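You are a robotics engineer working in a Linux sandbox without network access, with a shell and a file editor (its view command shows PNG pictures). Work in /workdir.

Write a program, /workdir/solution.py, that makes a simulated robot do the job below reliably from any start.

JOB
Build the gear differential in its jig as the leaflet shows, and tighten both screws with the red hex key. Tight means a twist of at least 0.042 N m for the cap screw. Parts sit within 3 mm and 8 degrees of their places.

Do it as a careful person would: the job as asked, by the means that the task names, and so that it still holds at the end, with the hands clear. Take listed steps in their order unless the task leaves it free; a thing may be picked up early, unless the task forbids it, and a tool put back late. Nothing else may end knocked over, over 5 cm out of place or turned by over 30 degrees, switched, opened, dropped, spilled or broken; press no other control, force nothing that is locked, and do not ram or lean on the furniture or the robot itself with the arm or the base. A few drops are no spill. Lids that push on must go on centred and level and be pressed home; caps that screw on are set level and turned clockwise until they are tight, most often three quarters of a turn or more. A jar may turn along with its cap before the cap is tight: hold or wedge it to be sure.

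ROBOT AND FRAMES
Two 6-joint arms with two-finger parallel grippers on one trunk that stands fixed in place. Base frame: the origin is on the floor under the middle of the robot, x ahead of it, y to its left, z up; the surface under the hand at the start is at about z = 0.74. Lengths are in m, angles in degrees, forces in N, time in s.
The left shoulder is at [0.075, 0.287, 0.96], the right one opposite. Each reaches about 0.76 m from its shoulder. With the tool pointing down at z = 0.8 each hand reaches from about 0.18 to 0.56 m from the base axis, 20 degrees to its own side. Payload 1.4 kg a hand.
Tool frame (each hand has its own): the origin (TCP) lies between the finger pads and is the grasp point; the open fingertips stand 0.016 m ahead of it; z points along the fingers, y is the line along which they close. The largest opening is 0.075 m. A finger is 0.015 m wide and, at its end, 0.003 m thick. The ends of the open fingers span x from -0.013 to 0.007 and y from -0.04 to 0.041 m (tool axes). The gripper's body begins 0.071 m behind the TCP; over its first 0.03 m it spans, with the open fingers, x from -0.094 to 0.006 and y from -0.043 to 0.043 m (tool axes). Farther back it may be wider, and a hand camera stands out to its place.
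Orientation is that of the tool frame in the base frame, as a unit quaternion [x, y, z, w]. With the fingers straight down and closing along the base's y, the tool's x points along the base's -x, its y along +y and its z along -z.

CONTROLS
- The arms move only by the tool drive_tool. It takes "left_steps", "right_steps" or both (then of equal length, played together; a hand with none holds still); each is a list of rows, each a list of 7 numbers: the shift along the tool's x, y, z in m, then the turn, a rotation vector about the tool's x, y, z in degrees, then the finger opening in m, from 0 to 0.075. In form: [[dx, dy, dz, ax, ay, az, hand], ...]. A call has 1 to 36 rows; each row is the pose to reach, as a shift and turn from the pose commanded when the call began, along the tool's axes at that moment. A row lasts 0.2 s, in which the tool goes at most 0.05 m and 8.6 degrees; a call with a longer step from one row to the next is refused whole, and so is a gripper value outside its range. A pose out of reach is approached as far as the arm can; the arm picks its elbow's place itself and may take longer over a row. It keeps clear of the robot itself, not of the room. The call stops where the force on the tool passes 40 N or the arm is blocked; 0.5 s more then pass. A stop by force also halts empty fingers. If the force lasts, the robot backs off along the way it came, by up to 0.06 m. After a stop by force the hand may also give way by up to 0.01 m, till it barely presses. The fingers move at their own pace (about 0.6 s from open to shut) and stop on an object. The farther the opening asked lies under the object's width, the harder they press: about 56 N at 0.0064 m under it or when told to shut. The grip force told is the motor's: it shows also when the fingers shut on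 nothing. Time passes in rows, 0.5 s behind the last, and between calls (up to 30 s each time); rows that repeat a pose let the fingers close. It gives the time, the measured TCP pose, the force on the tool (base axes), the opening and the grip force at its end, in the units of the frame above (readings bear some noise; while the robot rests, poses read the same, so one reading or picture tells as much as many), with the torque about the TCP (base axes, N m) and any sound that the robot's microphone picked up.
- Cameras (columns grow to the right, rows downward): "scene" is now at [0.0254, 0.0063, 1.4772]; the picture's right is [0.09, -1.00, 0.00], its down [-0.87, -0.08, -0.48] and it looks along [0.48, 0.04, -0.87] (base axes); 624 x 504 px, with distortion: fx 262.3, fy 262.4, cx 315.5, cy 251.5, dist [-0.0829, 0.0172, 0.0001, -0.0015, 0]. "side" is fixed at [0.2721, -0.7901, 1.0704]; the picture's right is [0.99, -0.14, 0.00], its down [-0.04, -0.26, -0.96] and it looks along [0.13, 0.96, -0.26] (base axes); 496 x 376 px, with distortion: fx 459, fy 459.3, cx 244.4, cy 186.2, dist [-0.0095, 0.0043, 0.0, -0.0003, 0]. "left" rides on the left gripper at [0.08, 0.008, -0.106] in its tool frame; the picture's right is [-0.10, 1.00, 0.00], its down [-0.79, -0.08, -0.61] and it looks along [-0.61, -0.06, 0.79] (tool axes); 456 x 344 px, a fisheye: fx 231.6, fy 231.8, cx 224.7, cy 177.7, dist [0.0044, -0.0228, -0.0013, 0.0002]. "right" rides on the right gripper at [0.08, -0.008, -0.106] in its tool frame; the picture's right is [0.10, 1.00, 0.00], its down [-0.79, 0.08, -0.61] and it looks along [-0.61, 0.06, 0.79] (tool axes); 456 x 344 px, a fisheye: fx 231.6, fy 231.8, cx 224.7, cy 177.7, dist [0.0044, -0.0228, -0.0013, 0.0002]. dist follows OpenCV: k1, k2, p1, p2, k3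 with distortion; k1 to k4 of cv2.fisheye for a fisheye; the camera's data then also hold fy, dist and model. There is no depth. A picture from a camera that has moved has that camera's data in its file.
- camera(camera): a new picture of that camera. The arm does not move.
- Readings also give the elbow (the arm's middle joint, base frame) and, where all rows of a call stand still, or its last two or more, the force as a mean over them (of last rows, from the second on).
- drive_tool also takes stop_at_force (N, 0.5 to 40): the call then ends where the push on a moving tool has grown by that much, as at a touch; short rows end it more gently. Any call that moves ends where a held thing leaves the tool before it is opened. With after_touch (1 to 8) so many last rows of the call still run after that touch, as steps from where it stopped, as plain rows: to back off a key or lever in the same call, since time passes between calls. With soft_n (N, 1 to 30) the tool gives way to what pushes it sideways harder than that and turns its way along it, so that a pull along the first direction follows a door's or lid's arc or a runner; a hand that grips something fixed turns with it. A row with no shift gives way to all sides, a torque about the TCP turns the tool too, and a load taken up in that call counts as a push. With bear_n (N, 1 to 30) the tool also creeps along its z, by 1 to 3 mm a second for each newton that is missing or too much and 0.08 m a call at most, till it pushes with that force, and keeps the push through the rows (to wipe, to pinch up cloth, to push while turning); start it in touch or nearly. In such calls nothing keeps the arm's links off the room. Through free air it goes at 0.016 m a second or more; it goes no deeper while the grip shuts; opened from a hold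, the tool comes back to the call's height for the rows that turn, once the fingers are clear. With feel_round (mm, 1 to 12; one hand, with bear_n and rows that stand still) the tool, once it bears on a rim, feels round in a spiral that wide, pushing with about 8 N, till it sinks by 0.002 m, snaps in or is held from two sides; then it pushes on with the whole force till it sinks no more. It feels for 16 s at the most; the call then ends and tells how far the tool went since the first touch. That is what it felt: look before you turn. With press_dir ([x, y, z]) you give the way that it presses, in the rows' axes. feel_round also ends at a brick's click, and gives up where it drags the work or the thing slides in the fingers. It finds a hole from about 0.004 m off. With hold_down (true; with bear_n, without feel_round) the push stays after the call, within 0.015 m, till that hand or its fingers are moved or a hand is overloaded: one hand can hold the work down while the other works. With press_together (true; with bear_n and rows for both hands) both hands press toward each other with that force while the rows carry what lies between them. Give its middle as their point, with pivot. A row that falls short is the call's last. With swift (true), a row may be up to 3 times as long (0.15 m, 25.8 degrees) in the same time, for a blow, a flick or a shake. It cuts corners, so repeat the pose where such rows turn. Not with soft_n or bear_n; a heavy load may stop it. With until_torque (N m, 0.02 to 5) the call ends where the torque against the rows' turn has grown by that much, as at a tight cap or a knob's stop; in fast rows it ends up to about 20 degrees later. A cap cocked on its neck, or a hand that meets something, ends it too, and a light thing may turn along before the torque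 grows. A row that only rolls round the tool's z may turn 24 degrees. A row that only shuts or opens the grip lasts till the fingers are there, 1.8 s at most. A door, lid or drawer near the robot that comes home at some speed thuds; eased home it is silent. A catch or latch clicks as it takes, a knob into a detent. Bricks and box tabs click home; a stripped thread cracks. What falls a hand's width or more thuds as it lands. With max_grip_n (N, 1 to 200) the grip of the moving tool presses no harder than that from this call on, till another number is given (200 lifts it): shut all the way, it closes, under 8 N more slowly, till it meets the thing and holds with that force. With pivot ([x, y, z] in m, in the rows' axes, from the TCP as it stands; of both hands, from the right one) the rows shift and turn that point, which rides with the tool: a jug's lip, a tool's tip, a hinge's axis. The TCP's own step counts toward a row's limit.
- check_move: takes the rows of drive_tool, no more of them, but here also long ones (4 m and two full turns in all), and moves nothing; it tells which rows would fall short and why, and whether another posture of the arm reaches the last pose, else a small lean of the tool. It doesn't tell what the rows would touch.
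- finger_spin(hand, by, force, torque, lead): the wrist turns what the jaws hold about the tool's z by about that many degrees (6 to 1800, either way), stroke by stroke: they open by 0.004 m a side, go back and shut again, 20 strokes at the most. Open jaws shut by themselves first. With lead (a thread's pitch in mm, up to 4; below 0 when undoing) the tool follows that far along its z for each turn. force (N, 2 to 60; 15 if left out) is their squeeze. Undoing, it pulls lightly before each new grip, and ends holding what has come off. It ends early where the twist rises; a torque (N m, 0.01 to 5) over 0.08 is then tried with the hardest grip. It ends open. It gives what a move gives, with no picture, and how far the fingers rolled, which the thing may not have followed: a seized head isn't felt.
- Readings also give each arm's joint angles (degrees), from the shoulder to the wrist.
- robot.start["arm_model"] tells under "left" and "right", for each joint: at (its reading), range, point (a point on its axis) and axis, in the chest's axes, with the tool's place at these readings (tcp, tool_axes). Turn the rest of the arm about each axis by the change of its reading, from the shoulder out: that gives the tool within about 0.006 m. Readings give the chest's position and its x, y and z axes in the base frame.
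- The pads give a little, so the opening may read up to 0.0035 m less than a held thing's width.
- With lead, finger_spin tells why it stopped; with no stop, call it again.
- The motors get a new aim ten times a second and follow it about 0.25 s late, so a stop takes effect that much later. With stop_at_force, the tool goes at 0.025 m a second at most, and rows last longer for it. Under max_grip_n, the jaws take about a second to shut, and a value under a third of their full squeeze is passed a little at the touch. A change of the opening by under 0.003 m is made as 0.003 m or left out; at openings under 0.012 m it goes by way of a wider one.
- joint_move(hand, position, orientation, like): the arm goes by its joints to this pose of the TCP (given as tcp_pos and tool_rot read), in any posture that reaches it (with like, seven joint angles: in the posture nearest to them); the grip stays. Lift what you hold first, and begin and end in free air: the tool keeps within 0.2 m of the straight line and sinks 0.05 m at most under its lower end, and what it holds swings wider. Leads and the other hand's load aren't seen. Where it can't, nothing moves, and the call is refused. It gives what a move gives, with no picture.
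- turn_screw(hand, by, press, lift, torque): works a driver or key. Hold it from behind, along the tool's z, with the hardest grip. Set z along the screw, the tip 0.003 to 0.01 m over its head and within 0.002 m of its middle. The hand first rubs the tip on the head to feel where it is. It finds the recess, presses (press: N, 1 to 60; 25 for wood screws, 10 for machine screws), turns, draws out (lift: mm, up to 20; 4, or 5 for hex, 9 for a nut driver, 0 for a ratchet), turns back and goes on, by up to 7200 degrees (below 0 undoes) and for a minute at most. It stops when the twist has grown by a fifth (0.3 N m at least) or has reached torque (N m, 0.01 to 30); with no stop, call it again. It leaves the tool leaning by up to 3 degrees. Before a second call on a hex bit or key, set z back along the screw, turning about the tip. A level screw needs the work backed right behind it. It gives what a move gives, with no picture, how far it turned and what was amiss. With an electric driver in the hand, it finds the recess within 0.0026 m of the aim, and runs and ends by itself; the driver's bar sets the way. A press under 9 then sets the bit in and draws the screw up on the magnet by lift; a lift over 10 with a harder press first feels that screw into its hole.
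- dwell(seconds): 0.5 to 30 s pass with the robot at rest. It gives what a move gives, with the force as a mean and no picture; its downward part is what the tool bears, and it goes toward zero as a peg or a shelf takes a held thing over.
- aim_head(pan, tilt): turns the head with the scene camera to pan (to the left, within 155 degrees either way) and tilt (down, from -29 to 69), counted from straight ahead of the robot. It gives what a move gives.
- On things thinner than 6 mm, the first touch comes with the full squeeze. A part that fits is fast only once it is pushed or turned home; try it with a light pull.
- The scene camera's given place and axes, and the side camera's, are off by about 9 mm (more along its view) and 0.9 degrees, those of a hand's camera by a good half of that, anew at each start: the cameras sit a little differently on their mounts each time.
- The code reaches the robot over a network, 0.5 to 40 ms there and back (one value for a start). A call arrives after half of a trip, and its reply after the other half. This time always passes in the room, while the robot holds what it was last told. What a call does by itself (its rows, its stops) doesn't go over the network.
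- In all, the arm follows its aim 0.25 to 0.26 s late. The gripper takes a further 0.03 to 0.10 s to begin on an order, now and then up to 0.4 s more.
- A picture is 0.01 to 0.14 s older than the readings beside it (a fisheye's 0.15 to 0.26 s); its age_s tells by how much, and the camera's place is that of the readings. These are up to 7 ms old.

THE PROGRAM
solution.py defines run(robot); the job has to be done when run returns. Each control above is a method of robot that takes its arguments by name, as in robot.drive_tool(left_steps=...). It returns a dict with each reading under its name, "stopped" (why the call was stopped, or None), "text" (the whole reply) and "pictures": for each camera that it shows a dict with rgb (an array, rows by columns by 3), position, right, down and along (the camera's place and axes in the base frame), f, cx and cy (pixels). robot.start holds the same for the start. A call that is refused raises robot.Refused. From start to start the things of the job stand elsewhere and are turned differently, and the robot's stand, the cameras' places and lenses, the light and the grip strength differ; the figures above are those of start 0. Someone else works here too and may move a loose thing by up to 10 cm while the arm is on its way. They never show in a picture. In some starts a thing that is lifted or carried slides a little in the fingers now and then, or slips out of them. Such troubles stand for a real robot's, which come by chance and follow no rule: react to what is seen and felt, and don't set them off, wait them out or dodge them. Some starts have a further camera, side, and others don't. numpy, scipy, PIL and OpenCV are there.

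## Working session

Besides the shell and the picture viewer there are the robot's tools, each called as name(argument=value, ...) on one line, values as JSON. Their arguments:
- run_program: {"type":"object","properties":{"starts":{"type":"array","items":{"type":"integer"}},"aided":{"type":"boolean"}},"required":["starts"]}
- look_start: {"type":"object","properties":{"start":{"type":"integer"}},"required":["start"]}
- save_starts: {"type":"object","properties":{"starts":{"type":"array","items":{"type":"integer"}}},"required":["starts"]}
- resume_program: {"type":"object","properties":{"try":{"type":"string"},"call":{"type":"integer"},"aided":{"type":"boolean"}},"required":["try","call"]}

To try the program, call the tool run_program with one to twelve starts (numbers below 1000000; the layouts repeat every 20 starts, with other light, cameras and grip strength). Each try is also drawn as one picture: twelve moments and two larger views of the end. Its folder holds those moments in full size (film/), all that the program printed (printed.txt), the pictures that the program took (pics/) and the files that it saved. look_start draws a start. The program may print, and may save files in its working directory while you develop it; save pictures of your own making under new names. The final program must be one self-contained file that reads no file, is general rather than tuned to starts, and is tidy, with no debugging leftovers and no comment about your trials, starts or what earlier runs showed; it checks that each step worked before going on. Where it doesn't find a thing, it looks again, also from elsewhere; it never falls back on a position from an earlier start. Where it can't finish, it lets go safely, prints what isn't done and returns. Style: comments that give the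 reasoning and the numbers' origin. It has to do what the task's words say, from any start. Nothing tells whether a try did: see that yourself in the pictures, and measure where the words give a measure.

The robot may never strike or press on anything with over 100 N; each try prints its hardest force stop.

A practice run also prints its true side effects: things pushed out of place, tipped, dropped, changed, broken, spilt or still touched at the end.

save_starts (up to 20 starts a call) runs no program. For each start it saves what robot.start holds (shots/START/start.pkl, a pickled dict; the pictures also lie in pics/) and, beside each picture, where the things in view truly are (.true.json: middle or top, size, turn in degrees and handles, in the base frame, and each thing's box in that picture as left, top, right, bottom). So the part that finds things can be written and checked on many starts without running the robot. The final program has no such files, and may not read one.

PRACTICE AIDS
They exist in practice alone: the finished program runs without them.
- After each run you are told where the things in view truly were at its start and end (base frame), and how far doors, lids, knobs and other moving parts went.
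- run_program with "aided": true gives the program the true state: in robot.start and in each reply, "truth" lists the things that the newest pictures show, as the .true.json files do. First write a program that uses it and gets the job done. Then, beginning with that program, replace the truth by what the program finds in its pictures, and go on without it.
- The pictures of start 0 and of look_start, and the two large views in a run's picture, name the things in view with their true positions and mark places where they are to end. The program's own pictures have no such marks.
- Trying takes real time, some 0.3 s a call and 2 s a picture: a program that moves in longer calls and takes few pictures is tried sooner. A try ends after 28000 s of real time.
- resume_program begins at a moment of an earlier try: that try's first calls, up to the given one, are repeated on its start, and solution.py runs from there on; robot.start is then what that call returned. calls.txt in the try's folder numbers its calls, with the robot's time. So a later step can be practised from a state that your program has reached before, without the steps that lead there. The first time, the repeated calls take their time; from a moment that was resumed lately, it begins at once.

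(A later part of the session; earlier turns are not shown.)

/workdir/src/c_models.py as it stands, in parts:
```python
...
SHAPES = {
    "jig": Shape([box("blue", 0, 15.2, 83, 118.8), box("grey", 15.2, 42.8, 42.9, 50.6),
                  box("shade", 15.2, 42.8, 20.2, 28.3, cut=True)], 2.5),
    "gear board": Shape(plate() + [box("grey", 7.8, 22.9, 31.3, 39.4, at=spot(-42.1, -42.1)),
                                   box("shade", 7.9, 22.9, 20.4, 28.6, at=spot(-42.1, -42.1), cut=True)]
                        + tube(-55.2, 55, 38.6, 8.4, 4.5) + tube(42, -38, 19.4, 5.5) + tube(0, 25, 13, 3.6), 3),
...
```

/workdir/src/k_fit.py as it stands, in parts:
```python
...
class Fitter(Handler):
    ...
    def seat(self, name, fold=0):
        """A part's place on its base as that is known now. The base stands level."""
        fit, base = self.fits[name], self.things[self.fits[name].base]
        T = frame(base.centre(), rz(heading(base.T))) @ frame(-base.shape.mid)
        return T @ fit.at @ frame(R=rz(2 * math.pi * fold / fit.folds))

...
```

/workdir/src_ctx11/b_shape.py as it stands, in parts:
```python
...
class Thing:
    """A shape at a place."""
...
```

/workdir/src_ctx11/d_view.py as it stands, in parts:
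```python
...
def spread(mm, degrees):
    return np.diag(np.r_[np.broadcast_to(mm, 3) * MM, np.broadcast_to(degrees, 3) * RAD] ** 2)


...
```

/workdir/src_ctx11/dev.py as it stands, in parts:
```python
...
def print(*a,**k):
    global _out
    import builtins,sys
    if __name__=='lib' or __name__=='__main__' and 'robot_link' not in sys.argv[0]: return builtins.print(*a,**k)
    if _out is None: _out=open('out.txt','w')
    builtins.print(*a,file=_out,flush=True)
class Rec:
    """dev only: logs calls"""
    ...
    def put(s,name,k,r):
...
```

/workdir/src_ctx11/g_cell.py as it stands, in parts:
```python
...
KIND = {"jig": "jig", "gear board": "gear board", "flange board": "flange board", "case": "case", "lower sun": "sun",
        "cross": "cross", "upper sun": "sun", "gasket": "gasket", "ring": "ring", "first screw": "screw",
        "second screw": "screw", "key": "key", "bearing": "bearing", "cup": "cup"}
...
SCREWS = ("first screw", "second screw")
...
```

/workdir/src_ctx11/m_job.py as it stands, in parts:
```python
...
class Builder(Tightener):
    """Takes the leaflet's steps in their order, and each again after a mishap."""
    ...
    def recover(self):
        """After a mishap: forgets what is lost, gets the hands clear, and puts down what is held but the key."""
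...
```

```bash
cd /workdir && cat exp40.py && cat go.py && cat build.sh && wc -l src/*.py
```

```text
ATTEMPTS=4
DROP={}
def _drop(self,name):
    thing=self.things.get(name)
    if name in self.world.grips and DROP.pop(name,0):
        hand=self.world.grips[name][0];T=hand.tool();spot=self.free_spots(name)[1 if name=='key' else 0]
        goal=turned(T,T[:3,3],(bearing(hand.chain.base,spot)-bearing(hand.chain.base,T[:3,3]))*RAD)
        goal=lifted(goal,np.r_[(spot-T[:3,3])[:2],TABLE+.03-lowest(thing)])
        self.travel(hand,goal);print('DEV DROP',name,spot);hand.grip(.035);hand.withdraw(backed(hand.tool(),.04));hand.grip(0);self.watch(hand)
def _steps(self):
    names=['case','gasket','ring','first screw']
    return [(n,self.put_in,n) for n in names]+[('first screw tight',self.tighten,'first screw'),('key drop',lambda:_drop(self,'key')),('key back',self.return_key)]
Builder.steps=_steps
_take=Builder.take
def _take2(self,thing,plan):
    _take(self,thing,plan)
    if thing.name!='key': _drop(self,thing.name)
Builder.take=_take2
_run=run
def run(robot):
    import traceback,re
    m=re.search(r'start(\d+)',_os.getcwd());n=int(m[1])%20 if m else -1
    if n<0: n=int(round(robot.start['left_tcp_pos'][0]*1e4))%11
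    print('layout',n,_os.getcwd())
    if n in(0,2): DROP['first screw']=1
    if n in(3,5): DROP['key']=1
    try: _run(Rec(robot))
    except Exception: print(traceback.format_exc());raise
_put=Rec.put
def _put2(s,name,k,r):
    _put(s,name,k,r)
    if s.t>1350: print('DEV ABORT');raise SystemError('too long')
Rec.put=_put2
_att=Builder.attempt
def _attempt(self,step,*a):
    try: return _att(self,step,*a)
    except Trouble as t:
        if isinstance(t,Spoilt) or not (a and a[0] in SCREWS+('bearing',)): raise
        print('SKIPPED',a,t);self.recover()
        if a[0] not in self.things: self.world.put(Thing(a[0],SHAPES[KIND[a[0]]],self.seat(a[0])),spread(1,1))
Builder.attempt=_attempt
_run=run
def run(robot):
    import traceback
    try: _run(Rec(robot))
    except Exception: print(traceback.format_exc());raise
#!/bin/bash
# build.sh exp.py : dev build ; build.sh : final build
cd /workdir
if [ -n "$1" ]; then cat src/[a-z]_*.py src/dev.py "$@" > solution.py
else cat src/[a-z]_*.py | grep -v '#dev' > solution.py; fi
python3 -m py_compile solution.py
   143 src/a_base.py
   208 src/b_shape.py
    72 src/c_models.py
   222 src/d_view.py
   100 src/dev.py
   221 src/e_world.py
   231 src/f_motion.py
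   238 src/g_cell.py
   410 src/h_find.py
   148 src/i_stock.py
   423 src/j_handle.py
   272 src/k_fit.py
   380 src/l_key.py
    78 src/m_job.py
  3146 total
```

```bash
cd /workdir && cat > exp41.py <<'EOF'
ATTEMPTS=4
def _steps(self):
    names=['case','gasket','ring','first screw']
    return [(n,self.put_in,n) for n in names]+[('first screw tight',self.tighten,'first screw'),('key back',self.return_key)]
Builder.steps=_steps
_run=run
def run(robot):
    import traceback
    try: _run(Rec(robot))
    except Exception: print(traceback.format_exc());raise
_put=Rec.put
def _put2(s,name,k,r):
    _put(s,name,k,r)
    if s.t>1200: print('DEV ABORT');raise SystemError('too long')
Rec.put=_put2
_att=Builder.attempt
def _attempt(self,step,*a):
    try: return _att(self,step,*a)
    except Trouble as t:
        if isinstance(t,Spoilt) or not (a and a[0] in SCREWS+('bearing',)): raise
        print('SKIPPED',a,t);self.recover()
        if a[0] not in self.things: self.world.put(Thing(a[0],SHAPES[KIND[a[0]]],self.seat(a[0])),spread(1,1))
Builder.attempt=_attempt
EOF
./build.sh exp41.py && cat src/m_job.py && cat src/dev.py | head -100
```

```text
# ---------------------------------------------------------------------------- the whole job

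ATTEMPTS = 6  # at each step


class Builder(Tightener):
    """Takes the leaflet's steps in their order, and each again after a mishap."""

    def steps(self):
        names = list(FITS)
        return ([(name, self.put_in, name) for name in names[:8]] + [(name + " tight", self.tighten, name) for name in SCREWS]
                + [("key back", self.return_key)] + [(name, self.put_in, name) for name in names[8:]])

    def recover(self):
        """After a mishap: forgets what is lost, gets the hands clear, and puts down what is held but the key."""
        for hand in self.hands:
            thing = self.world.held(hand)
            if thing and not hand.hold.has(hand.opening):
                self.last_seen[thing.name] = thing.centre()
                self.world.forget(thing.name)
                hand.grip(hand.hold.eased)
            if not hand.exact:
                hand.resync()
            if hand.tool()[2, 3] < 0.93:
                hand.withdraw(lifted(hand.tool(), 0.04) if self.world.held(hand) else backed(hand.tool(), 0.04))
        self.unsettle()
        for hand in self.hands:
            if self.world.held(hand) and hand is not self.key_hand():
                self.put_aside(hand)

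    def attempt(self, step, *arguments):
        self.tried = []
        for count in range(ATTEMPTS):
            try:
                if count:
                    self.recover()
                return step(*arguments)
            except Trouble as trouble:
                if isinstance(trouble, Spoilt) or count == ATTEMPTS - 1:
                    raise
                self.stand += 0.008 * isinstance(trouble, TooNear)
                print(f"{trouble}; trying again")

    def build(self):
        if self.table is None:
            self.attempt(self.take_stock)
            dev_mark(self, "stock")  #dev
        for title, *step in self.steps():
            if title not in self.done:
                self.attempt(*step)
                self.done.append(title)
                dev_mark(self, title)  #dev

    def tidy(self):
        """Leaves nothing in the hands and takes them clear, as far as each of these steps can be done."""
        def stow_key(way):
            if self.key_hand():
                self.recover()
                way()

        self.deadline = self.world.time + 200
        steps = [self.recover, lambda: stow_key(self.return_key), lambda: stow_key(lambda: self.put_aside(self.key_hand()))]
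        for step in steps + [lambda: self.park(self.left), lambda: self.park(self.right)]:
            try:
                step()
            except Trouble as trouble:
                print(trouble)


def run(robot):
    builder = Builder(robot)
    try:
        builder.build()
    except Trouble as trouble:
        print(f"Stopped, as {trouble}. Not done:", ", ".join(step[0] for step in builder.steps() if step[0] not in builder.done))
    builder.tidy()
import pickle as _pk, time as _tm, os as _os, io as _io
np.set_printoptions(precision=3,suppress=True,linewidth=170)
SC=np.array([1e3,1e3,1e3,57.3,57.3,57.3])
_out=None
def print(*a,**k):
    global _out
    import builtins,sys
    if __name__=='lib' or __name__=='__main__' and 'robot_link' not in sys.argv[0]: return builtins.print(*a,**k)
    if _out is None: _out=open('out.txt','w')
    builtins.print(*a,file=_out,flush=True)
class Rec:
    """dev only: logs calls"""
    def __init__(s,robot):
        s.r=robot;s.start=robot.start;s.Refused=robot.Refused;s.f=open('log.pkl','wb');s.n=0;s.tag=None;s.truth={};s.t=0
        s.put('start',{},robot.start)
    def put(s,name,k,r):
        r=dict(r);s.t=r.get('t',s.t)
        if r.get('truth'):
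            s.last_truth=r['truth']
            for n in {t['name'] for t in r['truth']}:
                new=[t for t in r['truth'] if t['name']==n]
                old=[o for o in s.truth.get(n,[]) if all(norm(np.array(o['centre'])-t['centre'])>.006 for t in new)]
                s.truth[n]=(new+old)[:2 if n in('sun gear','cap screw') else 1]
        if r.get('pictures'): r['pictures']={c:{**p,'rgb':cv2.imencode('.png',p['rgb'])[1]} for c,p in r['pictures'].items() if c=='scene' or name=='start'}
        _pk.dump((name,k,r,s.tag),s.f);s.f.flush()
    def __getattr__(s,name):
        def f(**k):
            try: r=getattr(s.r,name)(**k)
            except s.Refused as e:
                print('REFUSED',name,e);raise
            s.n+=1;s.put(name,k,r)
            if name in('finger_spin','turn_screw') or r.get('stopped') or 'bear_n' in k or 'sound' in r.get('text','') or 'out of reach' in r.get('text',''):
                print('  [%d %s] %s | %s'%(s.n,name,(r.get('stopped') or '')[:110],' ; '.join(l for l in r['text'].split('\n') if not l.startswith(('left_','right_','chest','head pan','stopped','t:','truth')))[:200]))
            return r
        return f
def load_log(d):
    L=[];f=open(d+'/log.pkl','rb')
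    while True:
        try: e=_pk.load(f)
        except EOFError: break
        for p in (e[2].get('pictures') or {}).values(): p['rgb']=cv2.imdecode(p['rgb'],1)
        L.append(e)
    return L
def rpose(r,h): return frame(r[h+'_tcp_pos'],Rotation.from_quat(r[h+'_tool_rot']).as_matrix())
def down(p,yaw=0,pitch=0,side=0): return frame(p,rz(yaw*RAD)@rx(side*RAD)@ry((180-pitch)*RAD))
class _P(_pk.Pickler):
    def persistent_id(s,o):
        if isinstance(o,type) and globals().get(o.__name__) is o and o.__module__ not in('builtins',) and not o.__module__.startswith(('scipy','numpy')): return 'c:'+o.__name__
        if isinstance(o,Rec): return 'robot'
        if isinstance(o,Shape):
            for k,v in SHAPES.items():
                if v is o: return 's:'+k
    def reducer_override(s,o):
        if type(o).__name__ in globals() and globals()[type(o).__name__] is type(o) and hasattr(o,'__dict__') and not type(o).__module__.startswith(('scipy','numpy')):
            d=dict(o.__dict__)
            if 'cache' in d: d['cache']={}
            return (_blank_proxy,(type(o),),d)
        return NotImplemented
import copyreg as _cr
_blank_proxy=object.__new__
def dev_dump(o,f): _P(open(f,'wb')).dump(o)
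def dev_load(f,robot=None):
    class U(_pk.Unpickler):
        def persistent_load(s,p): return robot if p=='robot' else SHAPES[p[2:]] if p[0]=='s' else globals()[p[2:]]
    return U(open(f,'rb')).load()
_t0=_tm.time()
def dev_mark(cell,name):
    cell.ncalls=cell.robot.n;cell.seen_truth=cell.robot.truth
    dev_dump(cell,'cp_%s.pkl'%name.replace(' ','_'))
    import resource
    print('=== CHECKPOINT',name,'call',cell.robot.n,'t',cell.robot.t,'real %.0f cpu %.0f MB %d'%(_tm.time()-_t0,_tm.process_time(),resource.getrusage(0).ru_maxrss/1024))
def dev_resume(robot,run,name):
    c=dev_load('/workdir/runs/%s/cp_%s.pkl'%(run,name.replace(' ','_')),robot);robot.n=c.ncalls;robot.truth=c.seen_truth
    return c
def dev_look(cell,hand,view,wanted):
    n=cell.robot.n;o=[]
    for k,v in view.scores.items():
        if v is None: continue
        f=view.last[k] or (np.zeros(6),0,0);o.append('%s %.2f'%(k,v)+(' %s v%.1f m%.0f'%((f[0]*SC).round(1),f[1],f[2]) if any(t.name==k for t in wanted) or f[2]>25 else ''))
    print(' look',n,hand.name,'|'.join(o),'' if view.steady else 'UNSTEADY')
    _os.makedirs('v',exist_ok=True);held=cell.world.held(hand)
    dev_dump((view,[t.at(t.T.copy()) for t in cell.things.values()],[t.name for t in wanted]+([held.name] if held else []),hand.tool()),'v/%04d.pkl'%n)
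TRUE_NAME={'key':'red hex key','case':'differential case','gasket':'gasket','bearing':'hub bearing','ring':'ring gear','cross':'planet cross','sun':'sun gear','cup':'drive cup','screw':'cap screw'}
def dev_off(cell):
    j=cell.robot.truth.get('differential jig');J=cell.things['jig'].T
    if not j: return np.eye(4)
    return frame([*j[0]['centre'][:2],TABLE],rz((j[0]['yaw']+90)*RAD))@inv(J)
def dev_thing(cell,name,tag):
    t=cell.things[name];T=dev_off(cell)@t.T;c=apply(T,t.shape.mid);ts=cell.robot.truth.get(TRUE_NAME[KIND[name]],[])
    o='  THING %s %s %s tilt %.0f yaw %.0f'%(name,tag,(c*1e3).round(1),math.acos(np.clip(T[2,2],-1,1))/RAD,math.atan2(T[1,0],T[0,0])/RAD)
    if ts:
        u=min(ts,key=lambda u:norm(u['centre']-c));d=(u['centre']-c)*1e3
        o+=' | truth %s tilt %d yaw %d'%(d.round(1),u['tilt'],u['yaw'])+' BAD'*int(norm(d)>3.5 or abs(u['tilt']-math.acos(np.clip(T[2,2],-1,1))/RAD)>6)
    print(o)
def dev_plan(thing,found):
    cost,hand,hold,grip,opening,place=found
    print("plan",thing.name,hand.name,round(cost,2),(hand.joints_for(thing.T@grip,0)/RAD).round(0),(hand.joints_for(place@grip,0)/RAD).round(0),round(opening,3),"bend %.0f %.0f"%tuple((hand.joints_for(T@grip,0)[2]-hand.chain.crank)/RAD for T in (thing.T,place)),"lean %.0f"%(math.acos(min(1,abs(grip[2,2])))/RAD),(apply(inv(grip),hold.point)*1e3).round(1),'to',(place[:3,3]*1e3).round(),'tilt %.0f'%hold.tilt(place))
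def dev_screw(cell,name):
    p=cell.head(name);o=[t for t in getattr(cell.robot,'last_truth',[]) if t['name']=='red hex key' or t['name']=='cap screw' and norm(np.array(t['centre'][:2])-apply(dev_off(cell),p)[:2])<.01]
    if o: print('    truth',[(t['name'][:3],t['centre'][2],t['yaw'],t['tilt']) for t in o])
```

run_program(starts=[160,161,164,166,168,169,174,178,184,186,188,198], aided=true)

```text
start 160: the program ran to its end; ended at 920 s after 555 calls; force stops 0; side effects: none; picture: runs/040_start160/film.png
truly, at the start (base frame, m): differential case middle [0.248, 0.132, 0.762], turned 120.0 degrees; sun gear middle [0.38, 0.352, 0.759], turned 91.0 degrees; planet cross middle [0.464, 0.134, 0.751], turned -44.0 degrees; sun gear middle [0.418, 0.265, 0.767], turned -86.0 degrees; gasket middle [0.289, -0.126, 0.758], turned -90.0 degrees; ring gear middle [0.464, -0.109, 0.75], turned -40.0 degrees; hub bearing middle [0.276, -0.196, 0.76], turned -90.0 degrees; drive cup middle [0.322, 0.218, 0.759], turned -171.0 degrees; cap screw middle [0.391, -0.162, 0.757], turned 123.0 degrees; cap screw middle [0.303, -0.295, 0.749], turned -140.0 degrees; red hex key middle [0.389, -0.218, 0.795], turned -90.0 degrees; flange board middle [0.334, -0.171, 0.762], turned -90.0 degrees; differential jig middle [0.355, 0.02, 0.761], turned -90.0 degrees; gear board middle [0.366, 0.206, 0.759], turned -86.0 degrees; differential leaflet middle [0.668, -0.021, 0.873], turned -77.0 degrees
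truly, at the end (base frame, m): differential case middle [0.355, 0.02, 0.791], turned 90.0 degrees; sun gear middle [0.38, 0.352, 0.759], turned 91.0 degrees; planet cross middle [0.464, 0.134, 0.751], turned -44.0 degrees; sun gear middle [0.418, 0.265, 0.767], turned -86.0 degrees; gasket middle [0.355, 0.02, 0.808], turned -90.0 degrees; ring gear middle [0.355, 0.021, 0.819], turned 0.0 degrees; hub bearing middle [0.276, -0.196, 0.76], turned -90.0 degrees; drive cup middle [0.322, 0.218, 0.759], turned -171.0 degrees; cap screw middle [0.391, -0.162, 0.757], turned 123.0 degrees; cap screw middle [0.355, 0.043, 0.81], turned -78.0 degrees; red hex key middle [0.39, -0.218, 0.795], turned -90.0 degrees; gear board middle [0.366, 0.206, 0.759], turned -86.0 degrees; flange board middle [0.334, -0.171, 0.762], turned -90.0 degrees; towel tray middle [0.275, -0.795, 0.755], turned -90.0 degrees

start 161: the program crashed; ended at 1200 s after 765 calls; force stops 0; side effects: dif key is still touched; picture: runs/040_start161/film.png
truly, at the start (base frame, m): differential case middle [0.245, 0.128, 0.762], turned 81.0 degrees; sun gear middle [0.364, 0.384, 0.759], turned 28.0 degrees; planet cross middle [0.46, 0.142, 0.748], turned 54.0 degrees; sun gear middle [0.41, 0.285, 0.767], turned -90.0 degrees; gasket middle [0.29, -0.144, 0.758], turned -85.0 degrees; ring gear middle [0.461, -0.132, 0.75], turned 102.0 degrees; hub bearing middle [0.283, -0.215, 0.76], turned -85.0 degrees; drive cup middle [0.27, 0.192, 0.759], turned 57.0 degrees; cap screw middle [0.293, -0.259, 0.757], turned -130.0 degrees; red hex key middle [0.397, -0.229, 0.795], turned -85.0 degrees; gear board middle [0.355, 0.23, 0.759], turned -90.0 degrees; differential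 jig middle [0.355, 0.02, 0.761], turned -90.0 degrees; flange board middle [0.339, -0.186, 0.762], turned -85.0 degrees; differential leaflet middle [0.681, 0.074, 0.873], turned -104.0 degrees
truly, at the end (base frame, m): differential case middle [0.355, 0.02, 0.791], turned 90.0 degrees; sun gear middle [0.364, 0.384, 0.759], turned 28.0 degrees; planet cross middle [0.46, 0.142, 0.748], turned 54.0 degrees; sun gear middle [0.41, 0.285, 0.767], turned -90.0 degrees; gasket middle [0.355, 0.021, 0.808], turned -90.0 degrees; ring gear middle [0.355, 0.021, 0.819], turned 180.0 degrees; hub bearing middle [0.283, -0.215, 0.76], turned -85.0 degrees; drive cup middle [0.27, 0.192, 0.759], turned 57.0 degrees; cap screw middle [0.36, -0.135, 0.757], turned -175.0 degrees; cap screw middle [0.355, 0.043, 0.812], turned -118.0 degrees; red hex key middle [0.355, 0.043, 0.869], turned -40.0 degrees; differential jig middle [0.355, 0.02, 0.761], turned -90.0 degrees; gear board middle [0.355, 0.23, 0.759], turned -90.0 degrees; flange board middle [0.339, -0.186, 0.762], turned -85.0 degrees; differential leaflet middle [0.681, 0.074, 0.873], turned -104.0 degrees
Traceback (most recent call last):
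  File "solution.py", line 3155, in run
    try: _run(Rec(robot))
         ~~~~^^^^^^^^^^^^
  File "solution.py", line 3043, in run
    builder.build()
    ~~~~~~~~~~~~~^^
  File "solution.py", line 3020, in build
    self.attempt(*step)
    ~~~~~~~~~~~~^^^^^^^
  File "solution.py", line 3164, in _attempt
    try: return _att(self,step,*a)
                ~~~~^^^^^^^^^^^^^^
  File "solution.py", line 3007, in attempt
    return step(*arguments)
  File "solution.py", line 2941, in tighten
    off, facing = self.feel(hand, name, shift, angle, ends, 2.8 * MM if thread.felt else 5 * MM)
                  ~~~~~~~~~^^^^^^^^^^^^^^^^^^^^^^^^^^^^^^^^^^^^^^^^^^^^^^^^^^^^^^^^^^^^^^^^^^^^^
  File "solution.py", line 2825, in feel
    self.hover(hand, self.keyed(hand, aim, angle), np.zeros(3), np.r_[0.25 * MM, 0.25 * MM, 0.8 * MM, RAD, RAD, 2 * RAD], height)
    ~~~~~~~~~~^^^^^^^^^^^^^^^^^^^^^^^^^^^^^^^^^^^^^^^^^^^^^^^^^^^^^^^^^^^^^^^^^^^^^^^^^^^^^^^^^^^^^^^^^^^^^^^^^^^^^^^^^^^^^^^^^^^
  File "solution.py", line 2384, in hover
    hand.settle(lifted(goal, way * height / way[2]), point + way * height / way[2], allow)
    ~~~~~~~~~~~^^^^^^^^^^^^^^^^^^^^^^^^^^^^^^^^^^^^^^^^^^^^^^^^^^^^^^^^^^^^^^^^^^^^^^^^^^^
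  File "solution.py", line 1060, in settle
    self.inch(best[1])
    ~~~~~~~~~^^^^^^^^^
  File "solution.py", line 1030, in inch
    self.play([before + np.where(rows > i, kick, step) for i in range(rows[step != 0].max() + 2)])
    ~~~~~~~~~^^^^^^^^^^^^^^^^^^^^^^^^^^^^^^^^^^^^^^^^^^^^^^^^^^^^^^^^^^^^^^^^^^^^^^^^^^^^^^^^^^^^^
  File "solution.py", line 955, in play
    reply = self.call("drive_tool", **{self.name + "_steps": np.array(rows).tolist()})
  File "solution.py", line 926, in call
    reply = getattr(self.robot, control)(**arguments)
  File "solution.py", line 3077, in f
    s.n+=1;s.put(name,k,r)
           ~~~~~^^^^^^^^^^
  File "solution.py", line 3160, in _put2
    if s.t>1200: print('DEV ABORT');raise SystemError('too long')
                                    ^^^^^^^^^^^^^^^^^^^^^^^^^^^^^
SystemError: too long

start 164: the program crashed; ended at 1200 s after 716 calls; force stops 0; side effects: dif key is still touched; picture: runs/040_start164/film.png
truly, at the start (base frame, m): differential case middle [0.435, 0.044, 0.766], turned 11.0 degrees; sun gear middle [0.466, 0.32, 0.759], turned -108.0 degrees; planet cross middle [0.546, 0.165, 0.755], turned -80.0 degrees; sun gear middle [0.548, 0.23, 0.767], turned -90.0 degrees; gasket middle [0.444, -0.2, 0.758], turned -89.0 degrees; ring gear middle [0.565, -0.153, 0.758], turned -15.0 degrees; hub bearing middle [0.432, -0.27, 0.76], turned -89.0 degrees; drive cup middle [0.386, 0.223, 0.748], turned 90.0 degrees; cap screw middle [0.45, -0.157, 0.757], turned 169.0 degrees; red hex key middle [0.545, -0.292, 0.795], turned -89.0 degrees; gear board middle [0.493, 0.175, 0.759], turned -90.0 degrees; flange board middle [0.49, -0.244, 0.762], turned -89.0 degrees
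truly, at the end (base frame, m): differential case middle [0.505, -0.03, 0.791], turned -90.0 degrees; sun gear middle [0.466, 0.32, 0.759], turned -108.0 degrees; planet cross middle [0.546, 0.165, 0.755], turned -80.0 degrees; sun gear middle [0.548, 0.23, 0.767], turned -90.0 degrees; gasket middle [0.505, -0.03, 0.808], turned 90.0 degrees; ring gear middle [0.505, -0.03, 0.819], turned 0.0 degrees; hub bearing middle [0.432, -0.27, 0.76], turned -89.0 degrees; drive cup middle [0.386, 0.223, 0.748], turned 90.0 degrees; cap screw middle [0.45, -0.157, 0.757], turned 169.0 degrees; cap screw middle [0.505, -0.008, 0.811], turned -107.0 degrees; red hex key middle [0.507, -0.01, 0.869], turned 90.0 degrees; differential jig middle [0.505, -0.03, 0.761], turned -90.0 degrees; gear board middle [0.493, 0.175, 0.759], turned -90.0 degrees; flange board middle [0.49, -0.244, 0.762], turned -89.0 degrees; differential leaflet middle [0.803, -0.1, 0.873], turned -82.0 degrees
Traceback (most recent call last):
  File "solution.py", line 3155, in run
    try: _run(Rec(robot))
         ~~~~^^^^^^^^^^^^
  File "solution.py", line 3043, in run
    builder.build()
    ~~~~~~~~~~~~~^^
  File "solution.py", line 3020, in build
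    self.attempt(*step)
    ~~~~~~~~~~~~^^^^^^^
  File "solution.py", line 3164, in _attempt
    try: return _att(self,step,*a)
                ~~~~^^^^^^^^^^^^^^
  File "solution.py", line 3007, in attempt
    return step(*arguments)
  File "solution.py", line 2941, in tighten
    off, facing = self.feel(hand, name, shift, angle, ends, 2.8 * MM if thread.felt else 5 * MM)
                  ~~~~~~~~~^^^^^^^^^^^^^^^^^^^^^^^^^^^^^^^^^^^^^^^^^^^^^^^^^^^^^^^^^^^^^^^^^^^^^
  File "solution.py", line 2825, in feel
    self.hover(hand, self.keyed(hand, aim, angle), np.zeros(3), np.r_[0.25 * MM, 0.25 * MM, 0.8 * MM, RAD, RAD, 2 * RAD], height)
    ~~~~~~~~~~^^^^^^^^^^^^^^^^^^^^^^^^^^^^^^^^^^^^^^^^^^^^^^^^^^^^^^^^^^^^^^^^^^^^^^^^^^^^^^^^^^^^^^^^^^^^^^^^^^^^^^^^^^^^^^^^^^^
  File "solution.py", line 2384, in hover
    hand.settle(lifted(goal, way * height / way[2]), point + way * height / way[2], allow)
    ~~~~~~~~~~~^^^^^^^^^^^^^^^^^^^^^^^^^^^^^^^^^^^^^^^^^^^^^^^^^^^^^^^^^^^^^^^^^^^^^^^^^^^
  File "solution.py", line 1060, in settle
    self.inch(best[1])
    ~~~~~~~~~^^^^^^^^^
  File "solution.py", line 1030, in inch
    self.play([before + np.where(rows > i, kick, step) for i in range(rows[step != 0].max() + 2)])
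    ~~~~~~~~~^^^^^^^^^^^^^^^^^^^^^^^^^^^^^^^^^^^^^^^^^^^^^^^^^^^^^^^^^^^^^^^^^^^^^^^^^^^^^^^^^^^^^
  File "solution.py", line 955, in play
    reply = self.call("drive_tool", **{self.name + "_steps": np.array(rows).tolist()})
  File "solution.py", line 926, in call
    reply = getattr(self.robot, control)(**arguments)
  File "solution.py", line 3077, in f
    s.n+=1;s.put(name,k,r)
           ~~~~~^^^^^^^^^^
  File "solution.py", line 3160, in _put2
    if s.t>1200: print('DEV ABORT');raise SystemError('too long')
                                    ^^^^^^^^^^^^^^^^^^^^^^^^^^^^^
SystemError: too long

start 166: the program crashed; ended at 1201 s after 756 calls; force stops 0; side effects: dif key is still touched; picture: runs/040_start166/film.png
truly, at the start (base frame, m): differential case middle [0.421, 0.207, 0.766], turned -177.0 degrees; sun gear middle [0.435, 0.484, 0.759], turned -30.0 degrees; planet cross middle [0.414, 0.356, 0.755], turned 26.0 degrees; sun gear middle [0.499, 0.377, 0.767], turned -92.0 degrees; gasket middle [0.416, -0.052, 0.758], turned -93.0 degrees; ring gear middle [0.555, -0.064, 0.758], turned -60.0 degrees; hub bearing middle [0.399, -0.122, 0.76], turned -93.0 degrees; drive cup middle [0.518, 0.431, 0.748], turned -5.0 degrees; gear board middle [0.442, 0.324, 0.759], turned -92.0 degrees; towel tray middle [0.375, -0.695, 0.755], turned -90.0 degrees; red hex key middle [0.511, -0.151, 0.795], turned -93.0 degrees; flange board middle [0.458, -0.1, 0.762], turned -93.0 degrees
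truly, at the end (base frame, m): differential case middle [0.455, 0.12, 0.791], turned 90.0 degrees; sun gear middle [0.435, 0.484, 0.759], turned -30.0 degrees; planet cross middle [0.414, 0.356, 0.755], turned 26.0 degrees; sun gear middle [0.499, 0.377, 0.767], turned -92.0 degrees; gasket middle [0.455, 0.12, 0.808], turned -90.0 degrees; ring gear middle [0.455, 0.12, 0.819], turned 90.0 degrees; hub bearing middle [0.399, -0.121, 0.76], turned -93.0 degrees; drive cup middle [0.518, 0.431, 0.748], turned -5.0 degrees; red hex key middle [0.511, -0.147, 0.827], turned -94.0 degrees; flange board middle [0.458, -0.099, 0.762], turned -93.0 degrees; differential jig middle [0.455, 0.12, 0.761], turned -90.0 degrees; differential leaflet middle [0.755, 0.108, 0.873], turned -102.0 degrees; towel tray middle [0.375, -0.695, 0.755], turned -90.0 degrees
Traceback (most recent call last):
  File "solution.py", line 3155, in run
    try: _run(Rec(robot))
         ~~~~^^^^^^^^^^^^
  File "solution.py", line 3043, in run
    builder.build()
    ~~~~~~~~~~~~~^^
  File "solution.py", line 3020, in build
    self.attempt(*step)
    ~~~~~~~~~~~~^^^^^^^
  File "solution.py", line 3164, in _attempt
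    try: return _att(self,step,*a)
                ~~~~^^^^^^^^^^^^^^
  File "solution.py", line 3007, in attempt
    return step(*arguments)
  File "solution.py", line 2767, in return_key
    self.insert(hand, "key", self.berth(hand, inv(self.load(hand)[1]), self.homes["key"])[1])
    ~~~~~~~~~~~^^^^^^^^^^^^^^^^^^^^^^^^^^^^^^^^^^^^^^^^^^^^^^^^^^^^^^^^^^^^^^^^^^^^^^^^^^^^^^
  File "solution.py", line 2432, in insert
    self.enter(hand, name, fold, height, max(fit.drop, height - 0.006))
    ~~~~~~~~~~^^^^^^^^^^^^^^^^^^^^^^^^^^^^^^^^^^^^^^^^^^^^^^^^^^^^^^^^^
  File "solution.py", line 2409, in enter
    self.hover(hand, goal(height), foot, allow, GAP)
    ~~~~~~~~~~^^^^^^^^^^^^^^^^^^^^^^^^^^^^^^^^^^^^^^
  File "solution.py", line 2384, in hover
    hand.settle(lifted(goal, way * height / way[2]), point + way * height / way[2], allow)
    ~~~~~~~~~~~^^^^^^^^^^^^^^^^^^^^^^^^^^^^^^^^^^^^^^^^^^^^^^^^^^^^^^^^^^^^^^^^^^^^^^^^^^^
  File "solution.py", line 1060, in settle
    self.inch(best[1])
    ~~~~~~~~~^^^^^^^^^
  File "solution.py", line 1030, in inch
    self.play([before + np.where(rows > i, kick, step) for i in range(rows[step != 0].max() + 2)])
    ~~~~~~~~~^^^^^^^^^^^^^^^^^^^^^^^^^^^^^^^^^^^^^^^^^^^^^^^^^^^^^^^^^^^^^^^^^^^^^^^^^^^^^^^^^^^^^
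  File "solution.py", line 955, in play
    reply = self.call("drive_tool", **{self.name + "_steps": np.array(rows).tolist()})
  File "solution.py", line 926, in call
    reply = getattr(self.robot, control)(**arguments)
  File "solution.py", line 3077, in f
    s.n+=1;s.put(name,k,r)
           ~~~~~^^^^^^^^^^
  File "solution.py", line 3160, in _put2
    if s.t>1200: print('DEV ABORT');raise SystemError('too long')
                                    ^^^^^^^^^^^^^^^^^^^^^^^^^^^^^
SystemError: too long

start 168: the program ran to its end; ended at 993 s after 586 calls; force stops 0; side effects: none; picture: runs/040_start168/film.png
truly, at the start (base frame, m): differential case middle [0.35, 0.344, 0.762], turned 87.0 degrees; sun gear middle [0.443, 0.417, 0.767], turned -155.0 degrees; planet cross middle [0.521, 0.314, 0.755], turned -98.0 degrees; sun gear middle [0.51, 0.385, 0.767], turned -90.0 degrees; gasket middle [0.398, -0.047, 0.758], turned -93.0 degrees; ring gear middle [0.562, -0.003, 0.75], turned 168.0 degrees; hub bearing middle [0.382, -0.117, 0.76], turned -93.0 degrees; drive cup middle [0.474, 0.227, 0.751], turned 0.0 degrees; cap screw middle [0.375, -0.002, 0.757], turned 57.0 degrees; red hex key middle [0.494, -0.145, 0.795], turned -93.0 degrees; towel tray middle [0.375, -0.695, 0.755], turned -90.0 degrees; gear board middle [0.455, 0.33, 0.759], turned -90.0 degrees; flange board middle [0.441, -0.094, 0.762], turned -93.0 degrees
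truly, at the end (base frame, m): differential case middle [0.455, 0.12, 0.791], turned 89.0 degrees; sun gear middle [0.443, 0.417, 0.767], turned -155.0 degrees; planet cross middle [0.521, 0.314, 0.755], turned -98.0 degrees; sun gear middle [0.51, 0.385, 0.767], turned -90.0 degrees; gasket middle [0.455, 0.12, 0.808], turned -1.0 degrees; ring gear middle [0.455, 0.12, 0.819], turned 179.0 degrees; hub bearing middle [0.382, -0.117, 0.76], turned -93.0 degrees; drive cup middle [0.474, 0.227, 0.751], turned 0.0 degrees; cap screw middle [0.376, -0.003, 0.757], turned 56.0 degrees; gear board middle [0.455, 0.33, 0.759], turned -90.0 degrees; towel tray middle [0.375, -0.695, 0.755], turned -90.0 degrees; red hex key middle [0.494, -0.146, 0.795], turned -93.0 degrees; differential jig middle [0.455, 0.12, 0.761], turned -90.0 degrees

start 169: the program crashed; ended at 1201 s after 788 calls; force stops 0; side effects: dif key is still touched; picture: runs/040_start169/film.png
truly, at the start (base frame, m): differential case middle [0.451, 0.243, 0.77], turned 177.0 degrees; sun gear middle [0.429, 0.458, 0.759], turned 26.0 degrees; planet cross middle [0.547, 0.288, 0.751], turned 134.0 degrees; sun gear middle [0.516, 0.363, 0.767], turned -98.0 degrees; gasket middle [0.409, -0.063, 0.758], turned -82.0 degrees; ring gear middle [0.553, -0.008, 0.756], turned 63.0 degrees; hub bearing middle [0.406, -0.134, 0.76], turned -82.0 degrees; drive cup middle [0.501, 0.433, 0.751], turned 112.0 degrees; cap screw middle [0.407, -0.187, 0.757], turned -10.0 degrees; red hex key middle [0.521, -0.141, 0.795], turned -82.0 degrees; flange board middle [0.46, -0.101, 0.762], turned -82.0 degrees; differential jig middle [0.455, 0.12, 0.761], turned -90.0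 degrees; gear board middle [0.453, 0.317, 0.759], turned -98.0 degrees
truly, at the end (base frame, m): differential case middle [0.455, 0.12, 0.791], turned 90.0 degrees; sun gear middle [0.429, 0.458, 0.759], turned 26.0 degrees; planet cross middle [0.547, 0.288, 0.751], turned 134.0 degrees; sun gear middle [0.516, 0.363, 0.767], turned -98.0 degrees; gasket middle [0.454, 0.121, 0.808], turned -90.0 degrees; ring gear middle [0.454, 0.12, 0.819], turned 90.0 degrees; hub bearing middle [0.406, -0.134, 0.76], turned -82.0 degrees; drive cup middle [0.501, 0.433, 0.751], turned 112.0 degrees; cap screw middle [0.454, 0.143, 0.812], turned -39.0 degrees; red hex key middle [0.453, 0.144, 0.865], turned -19.0 degrees; differential jig middle [0.455, 0.12, 0.761], turned -90.0 degrees; gear board middle [0.453, 0.317, 0.759], turned -98.0 degrees; differential leaflet middle [0.735, 0.198, 0.873], turned -84.0 degrees; flange board middle [0.46, -0.101, 0.762], turned -82.0 degrees; towel tray middle [0.375, -0.695, 0.755], turned -90.0 degrees
Traceback (most recent call last):
  File "solution.py", line 3155, in run
    try: _run(Rec(robot))
         ~~~~^^^^^^^^^^^^
  File "solution.py", line 3043, in run
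    builder.build()
    ~~~~~~~~~~~~~^^
  File "solution.py", line 3020, in build
    self.attempt(*step)
    ~~~~~~~~~~~~^^^^^^^
  File "solution.py", line 3164, in _attempt
    try: return _att(self,step,*a)
                ~~~~^^^^^^^^^^^^^^
  File "solution.py", line 3007, in attempt
    return step(*arguments)
  File "solution.py", line 2956, in tighten
    inside = self.stroke(hand, name, off + creep, angle, ends[1] - 2 * RAD)
  File "solution.py", line 2884, in stroke
    hand.press_round(self.keyed(hand, tip, angle), tip, 0, -step, 4)
    ~~~~~~~~~~~~~~~~^^^^^^^^^^^^^^^^^^^^^^^^^^^^^^^^^^^^^^^^^^^^^^^^
  File "solution.py", line 1093, in press_round
    self.play(commands + commands[-1:])
    ~~~~~~~~~^^^^^^^^^^^^^^^^^^^^^^^^^^
  File "solution.py", line 955, in play
    reply = self.call("drive_tool", **{self.name + "_steps": np.array(rows).tolist()})
  File "solution.py", line 926, in call
    reply = getattr(self.robot, control)(**arguments)
  File "solution.py", line 3077, in f
    s.n+=1;s.put(name,k,r)
           ~~~~~^^^^^^^^^^
  File "solution.py", line 3160, in _put2
    if s.t>1200: print('DEV ABORT');raise SystemError('too long')
                                    ^^^^^^^^^^^^^^^^^^^^^^^^^^^^^
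SystemError: too long

start 174: the program crashed; ended at 1201 s after 771 calls; force stops 0; side effects: dif key is still touched; picture: runs/040_start174/film.png
truly, at the start (base frame, m): differential case middle [0.33, 0.214, 0.77], turned 95.0 degrees; sun gear middle [0.335, 0.364, 0.767], turned -15.0 degrees; planet cross middle [0.499, 0.188, 0.751], turned 165.0 degrees; sun gear middle [0.46, 0.335, 0.767], turned -90.0 degrees; gasket middle [0.364, -0.101, 0.758], turned -88.0 degrees; ring gear middle [0.474, -0.068, 0.758], turned 90.0 degrees; hub bearing middle [0.353, -0.172, 0.76], turned -88.0 degrees; drive cup middle [0.473, 0.378, 0.751], turned -173.0 degrees; cap screw middle [0.496, -0.19, 0.757], turned 9.0 degrees; red hex key middle [0.467, -0.191, 0.795], turned -88.0 degrees; differential jig middle [0.405, 0.07, 0.761], turned -90.0 degrees; flange board middle [0.41, -0.145, 0.762], turned -88.0 degrees; gear board middle [0.405, 0.28, 0.759], turned -90.0 degrees; differential leaflet middle [0.729, 0.067, 0.873], turned -86.0 degrees
truly, at the end (base frame, m): differential case middle [0.405, 0.07, 0.791], turned 90.0 degrees; sun gear middle [0.335, 0.364, 0.767], turned -15.0 degrees; planet cross middle [0.499, 0.188, 0.751], turned 165.0 degrees; sun gear middle [0.46, 0.335, 0.767], turned -90.0 degrees; gasket middle [0.404, 0.07, 0.808], turned 0.0 degrees; ring gear middle [0.404, 0.07, 0.819], turned 90.0 degrees; hub bearing middle [0.354, -0.172, 0.76], turned -88.0 degrees; drive cup middle [0.473, 0.378, 0.751], turned -173.0 degrees; cap screw middle [0.497, -0.189, 0.757], turned 9.0 degrees; red hex key middle [0.468, -0.191, 0.833], turned -88.0 degrees; flange board middle [0.412, -0.145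, 0.762], turned -88.0 degrees; differential jig middle [0.405, 0.07, 0.761], turned -90.0 degrees; gear board middle [0.405, 0.28, 0.759], turned -90.0 degrees; differential leaflet middle [0.729, 0.067, 0.873], turned -86.0 degrees
Traceback (most recent call last):
  File "solution.py", line 3155, in run
    try: _run(Rec(robot))
         ~~~~^^^^^^^^^^^^
  File "solution.py", line 3043, in run
    builder.build()
    ~~~~~~~~~~~~~^^
  File "solution.py", line 3020, in build
    self.attempt(*step)
    ~~~~~~~~~~~~^^^^^^^
  File "solution.py", line 3164, in _attempt
    try: return _att(self,step,*a)
                ~~~~^^^^^^^^^^^^^^
  File "solution.py", line 3007, in attempt
    return step(*arguments)
  File "solution.py", line 2767, in return_key
    self.insert(hand, "key", self.berth(hand, inv(self.load(hand)[1]), self.homes["key"])[1])
    ~~~~~~~~~~~^^^^^^^^^^^^^^^^^^^^^^^^^^^^^^^^^^^^^^^^^^^^^^^^^^^^^^^^^^^^^^^^^^^^^^^^^^^^^^
  File "solution.py", line 2432, in insert
    self.enter(hand, name, fold, height, max(fit.drop, height - 0.006))
    ~~~~~~~~~~^^^^^^^^^^^^^^^^^^^^^^^^^^^^^^^^^^^^^^^^^^^^^^^^^^^^^^^^^
  File "solution.py", line 2409, in enter
    self.hover(hand, goal(height), foot, allow, GAP)
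    ~~~~~~~~~~^^^^^^^^^^^^^^^^^^^^^^^^^^^^^^^^^^^^^^
  File "solution.py", line 2384, in hover
    hand.settle(lifted(goal, way * height / way[2]), point + way * height / way[2], allow)
    ~~~~~~~~~~~^^^^^^^^^^^^^^^^^^^^^^^^^^^^^^^^^^^^^^^^^^^^^^^^^^^^^^^^^^^^^^^^^^^^^^^^^^^
  File "solution.py", line 1060, in settle
    self.inch(best[1])
    ~~~~~~~~~^^^^^^^^^
  File "solution.py", line 1030, in inch
    self.play([before + np.where(rows > i, kick, step) for i in range(rows[step != 0].max() + 2)])
    ~~~~~~~~~^^^^^^^^^^^^^^^^^^^^^^^^^^^^^^^^^^^^^^^^^^^^^^^^^^^^^^^^^^^^^^^^^^^^^^^^^^^^^^^^^^^^^
  File "solution.py", line 955, in play
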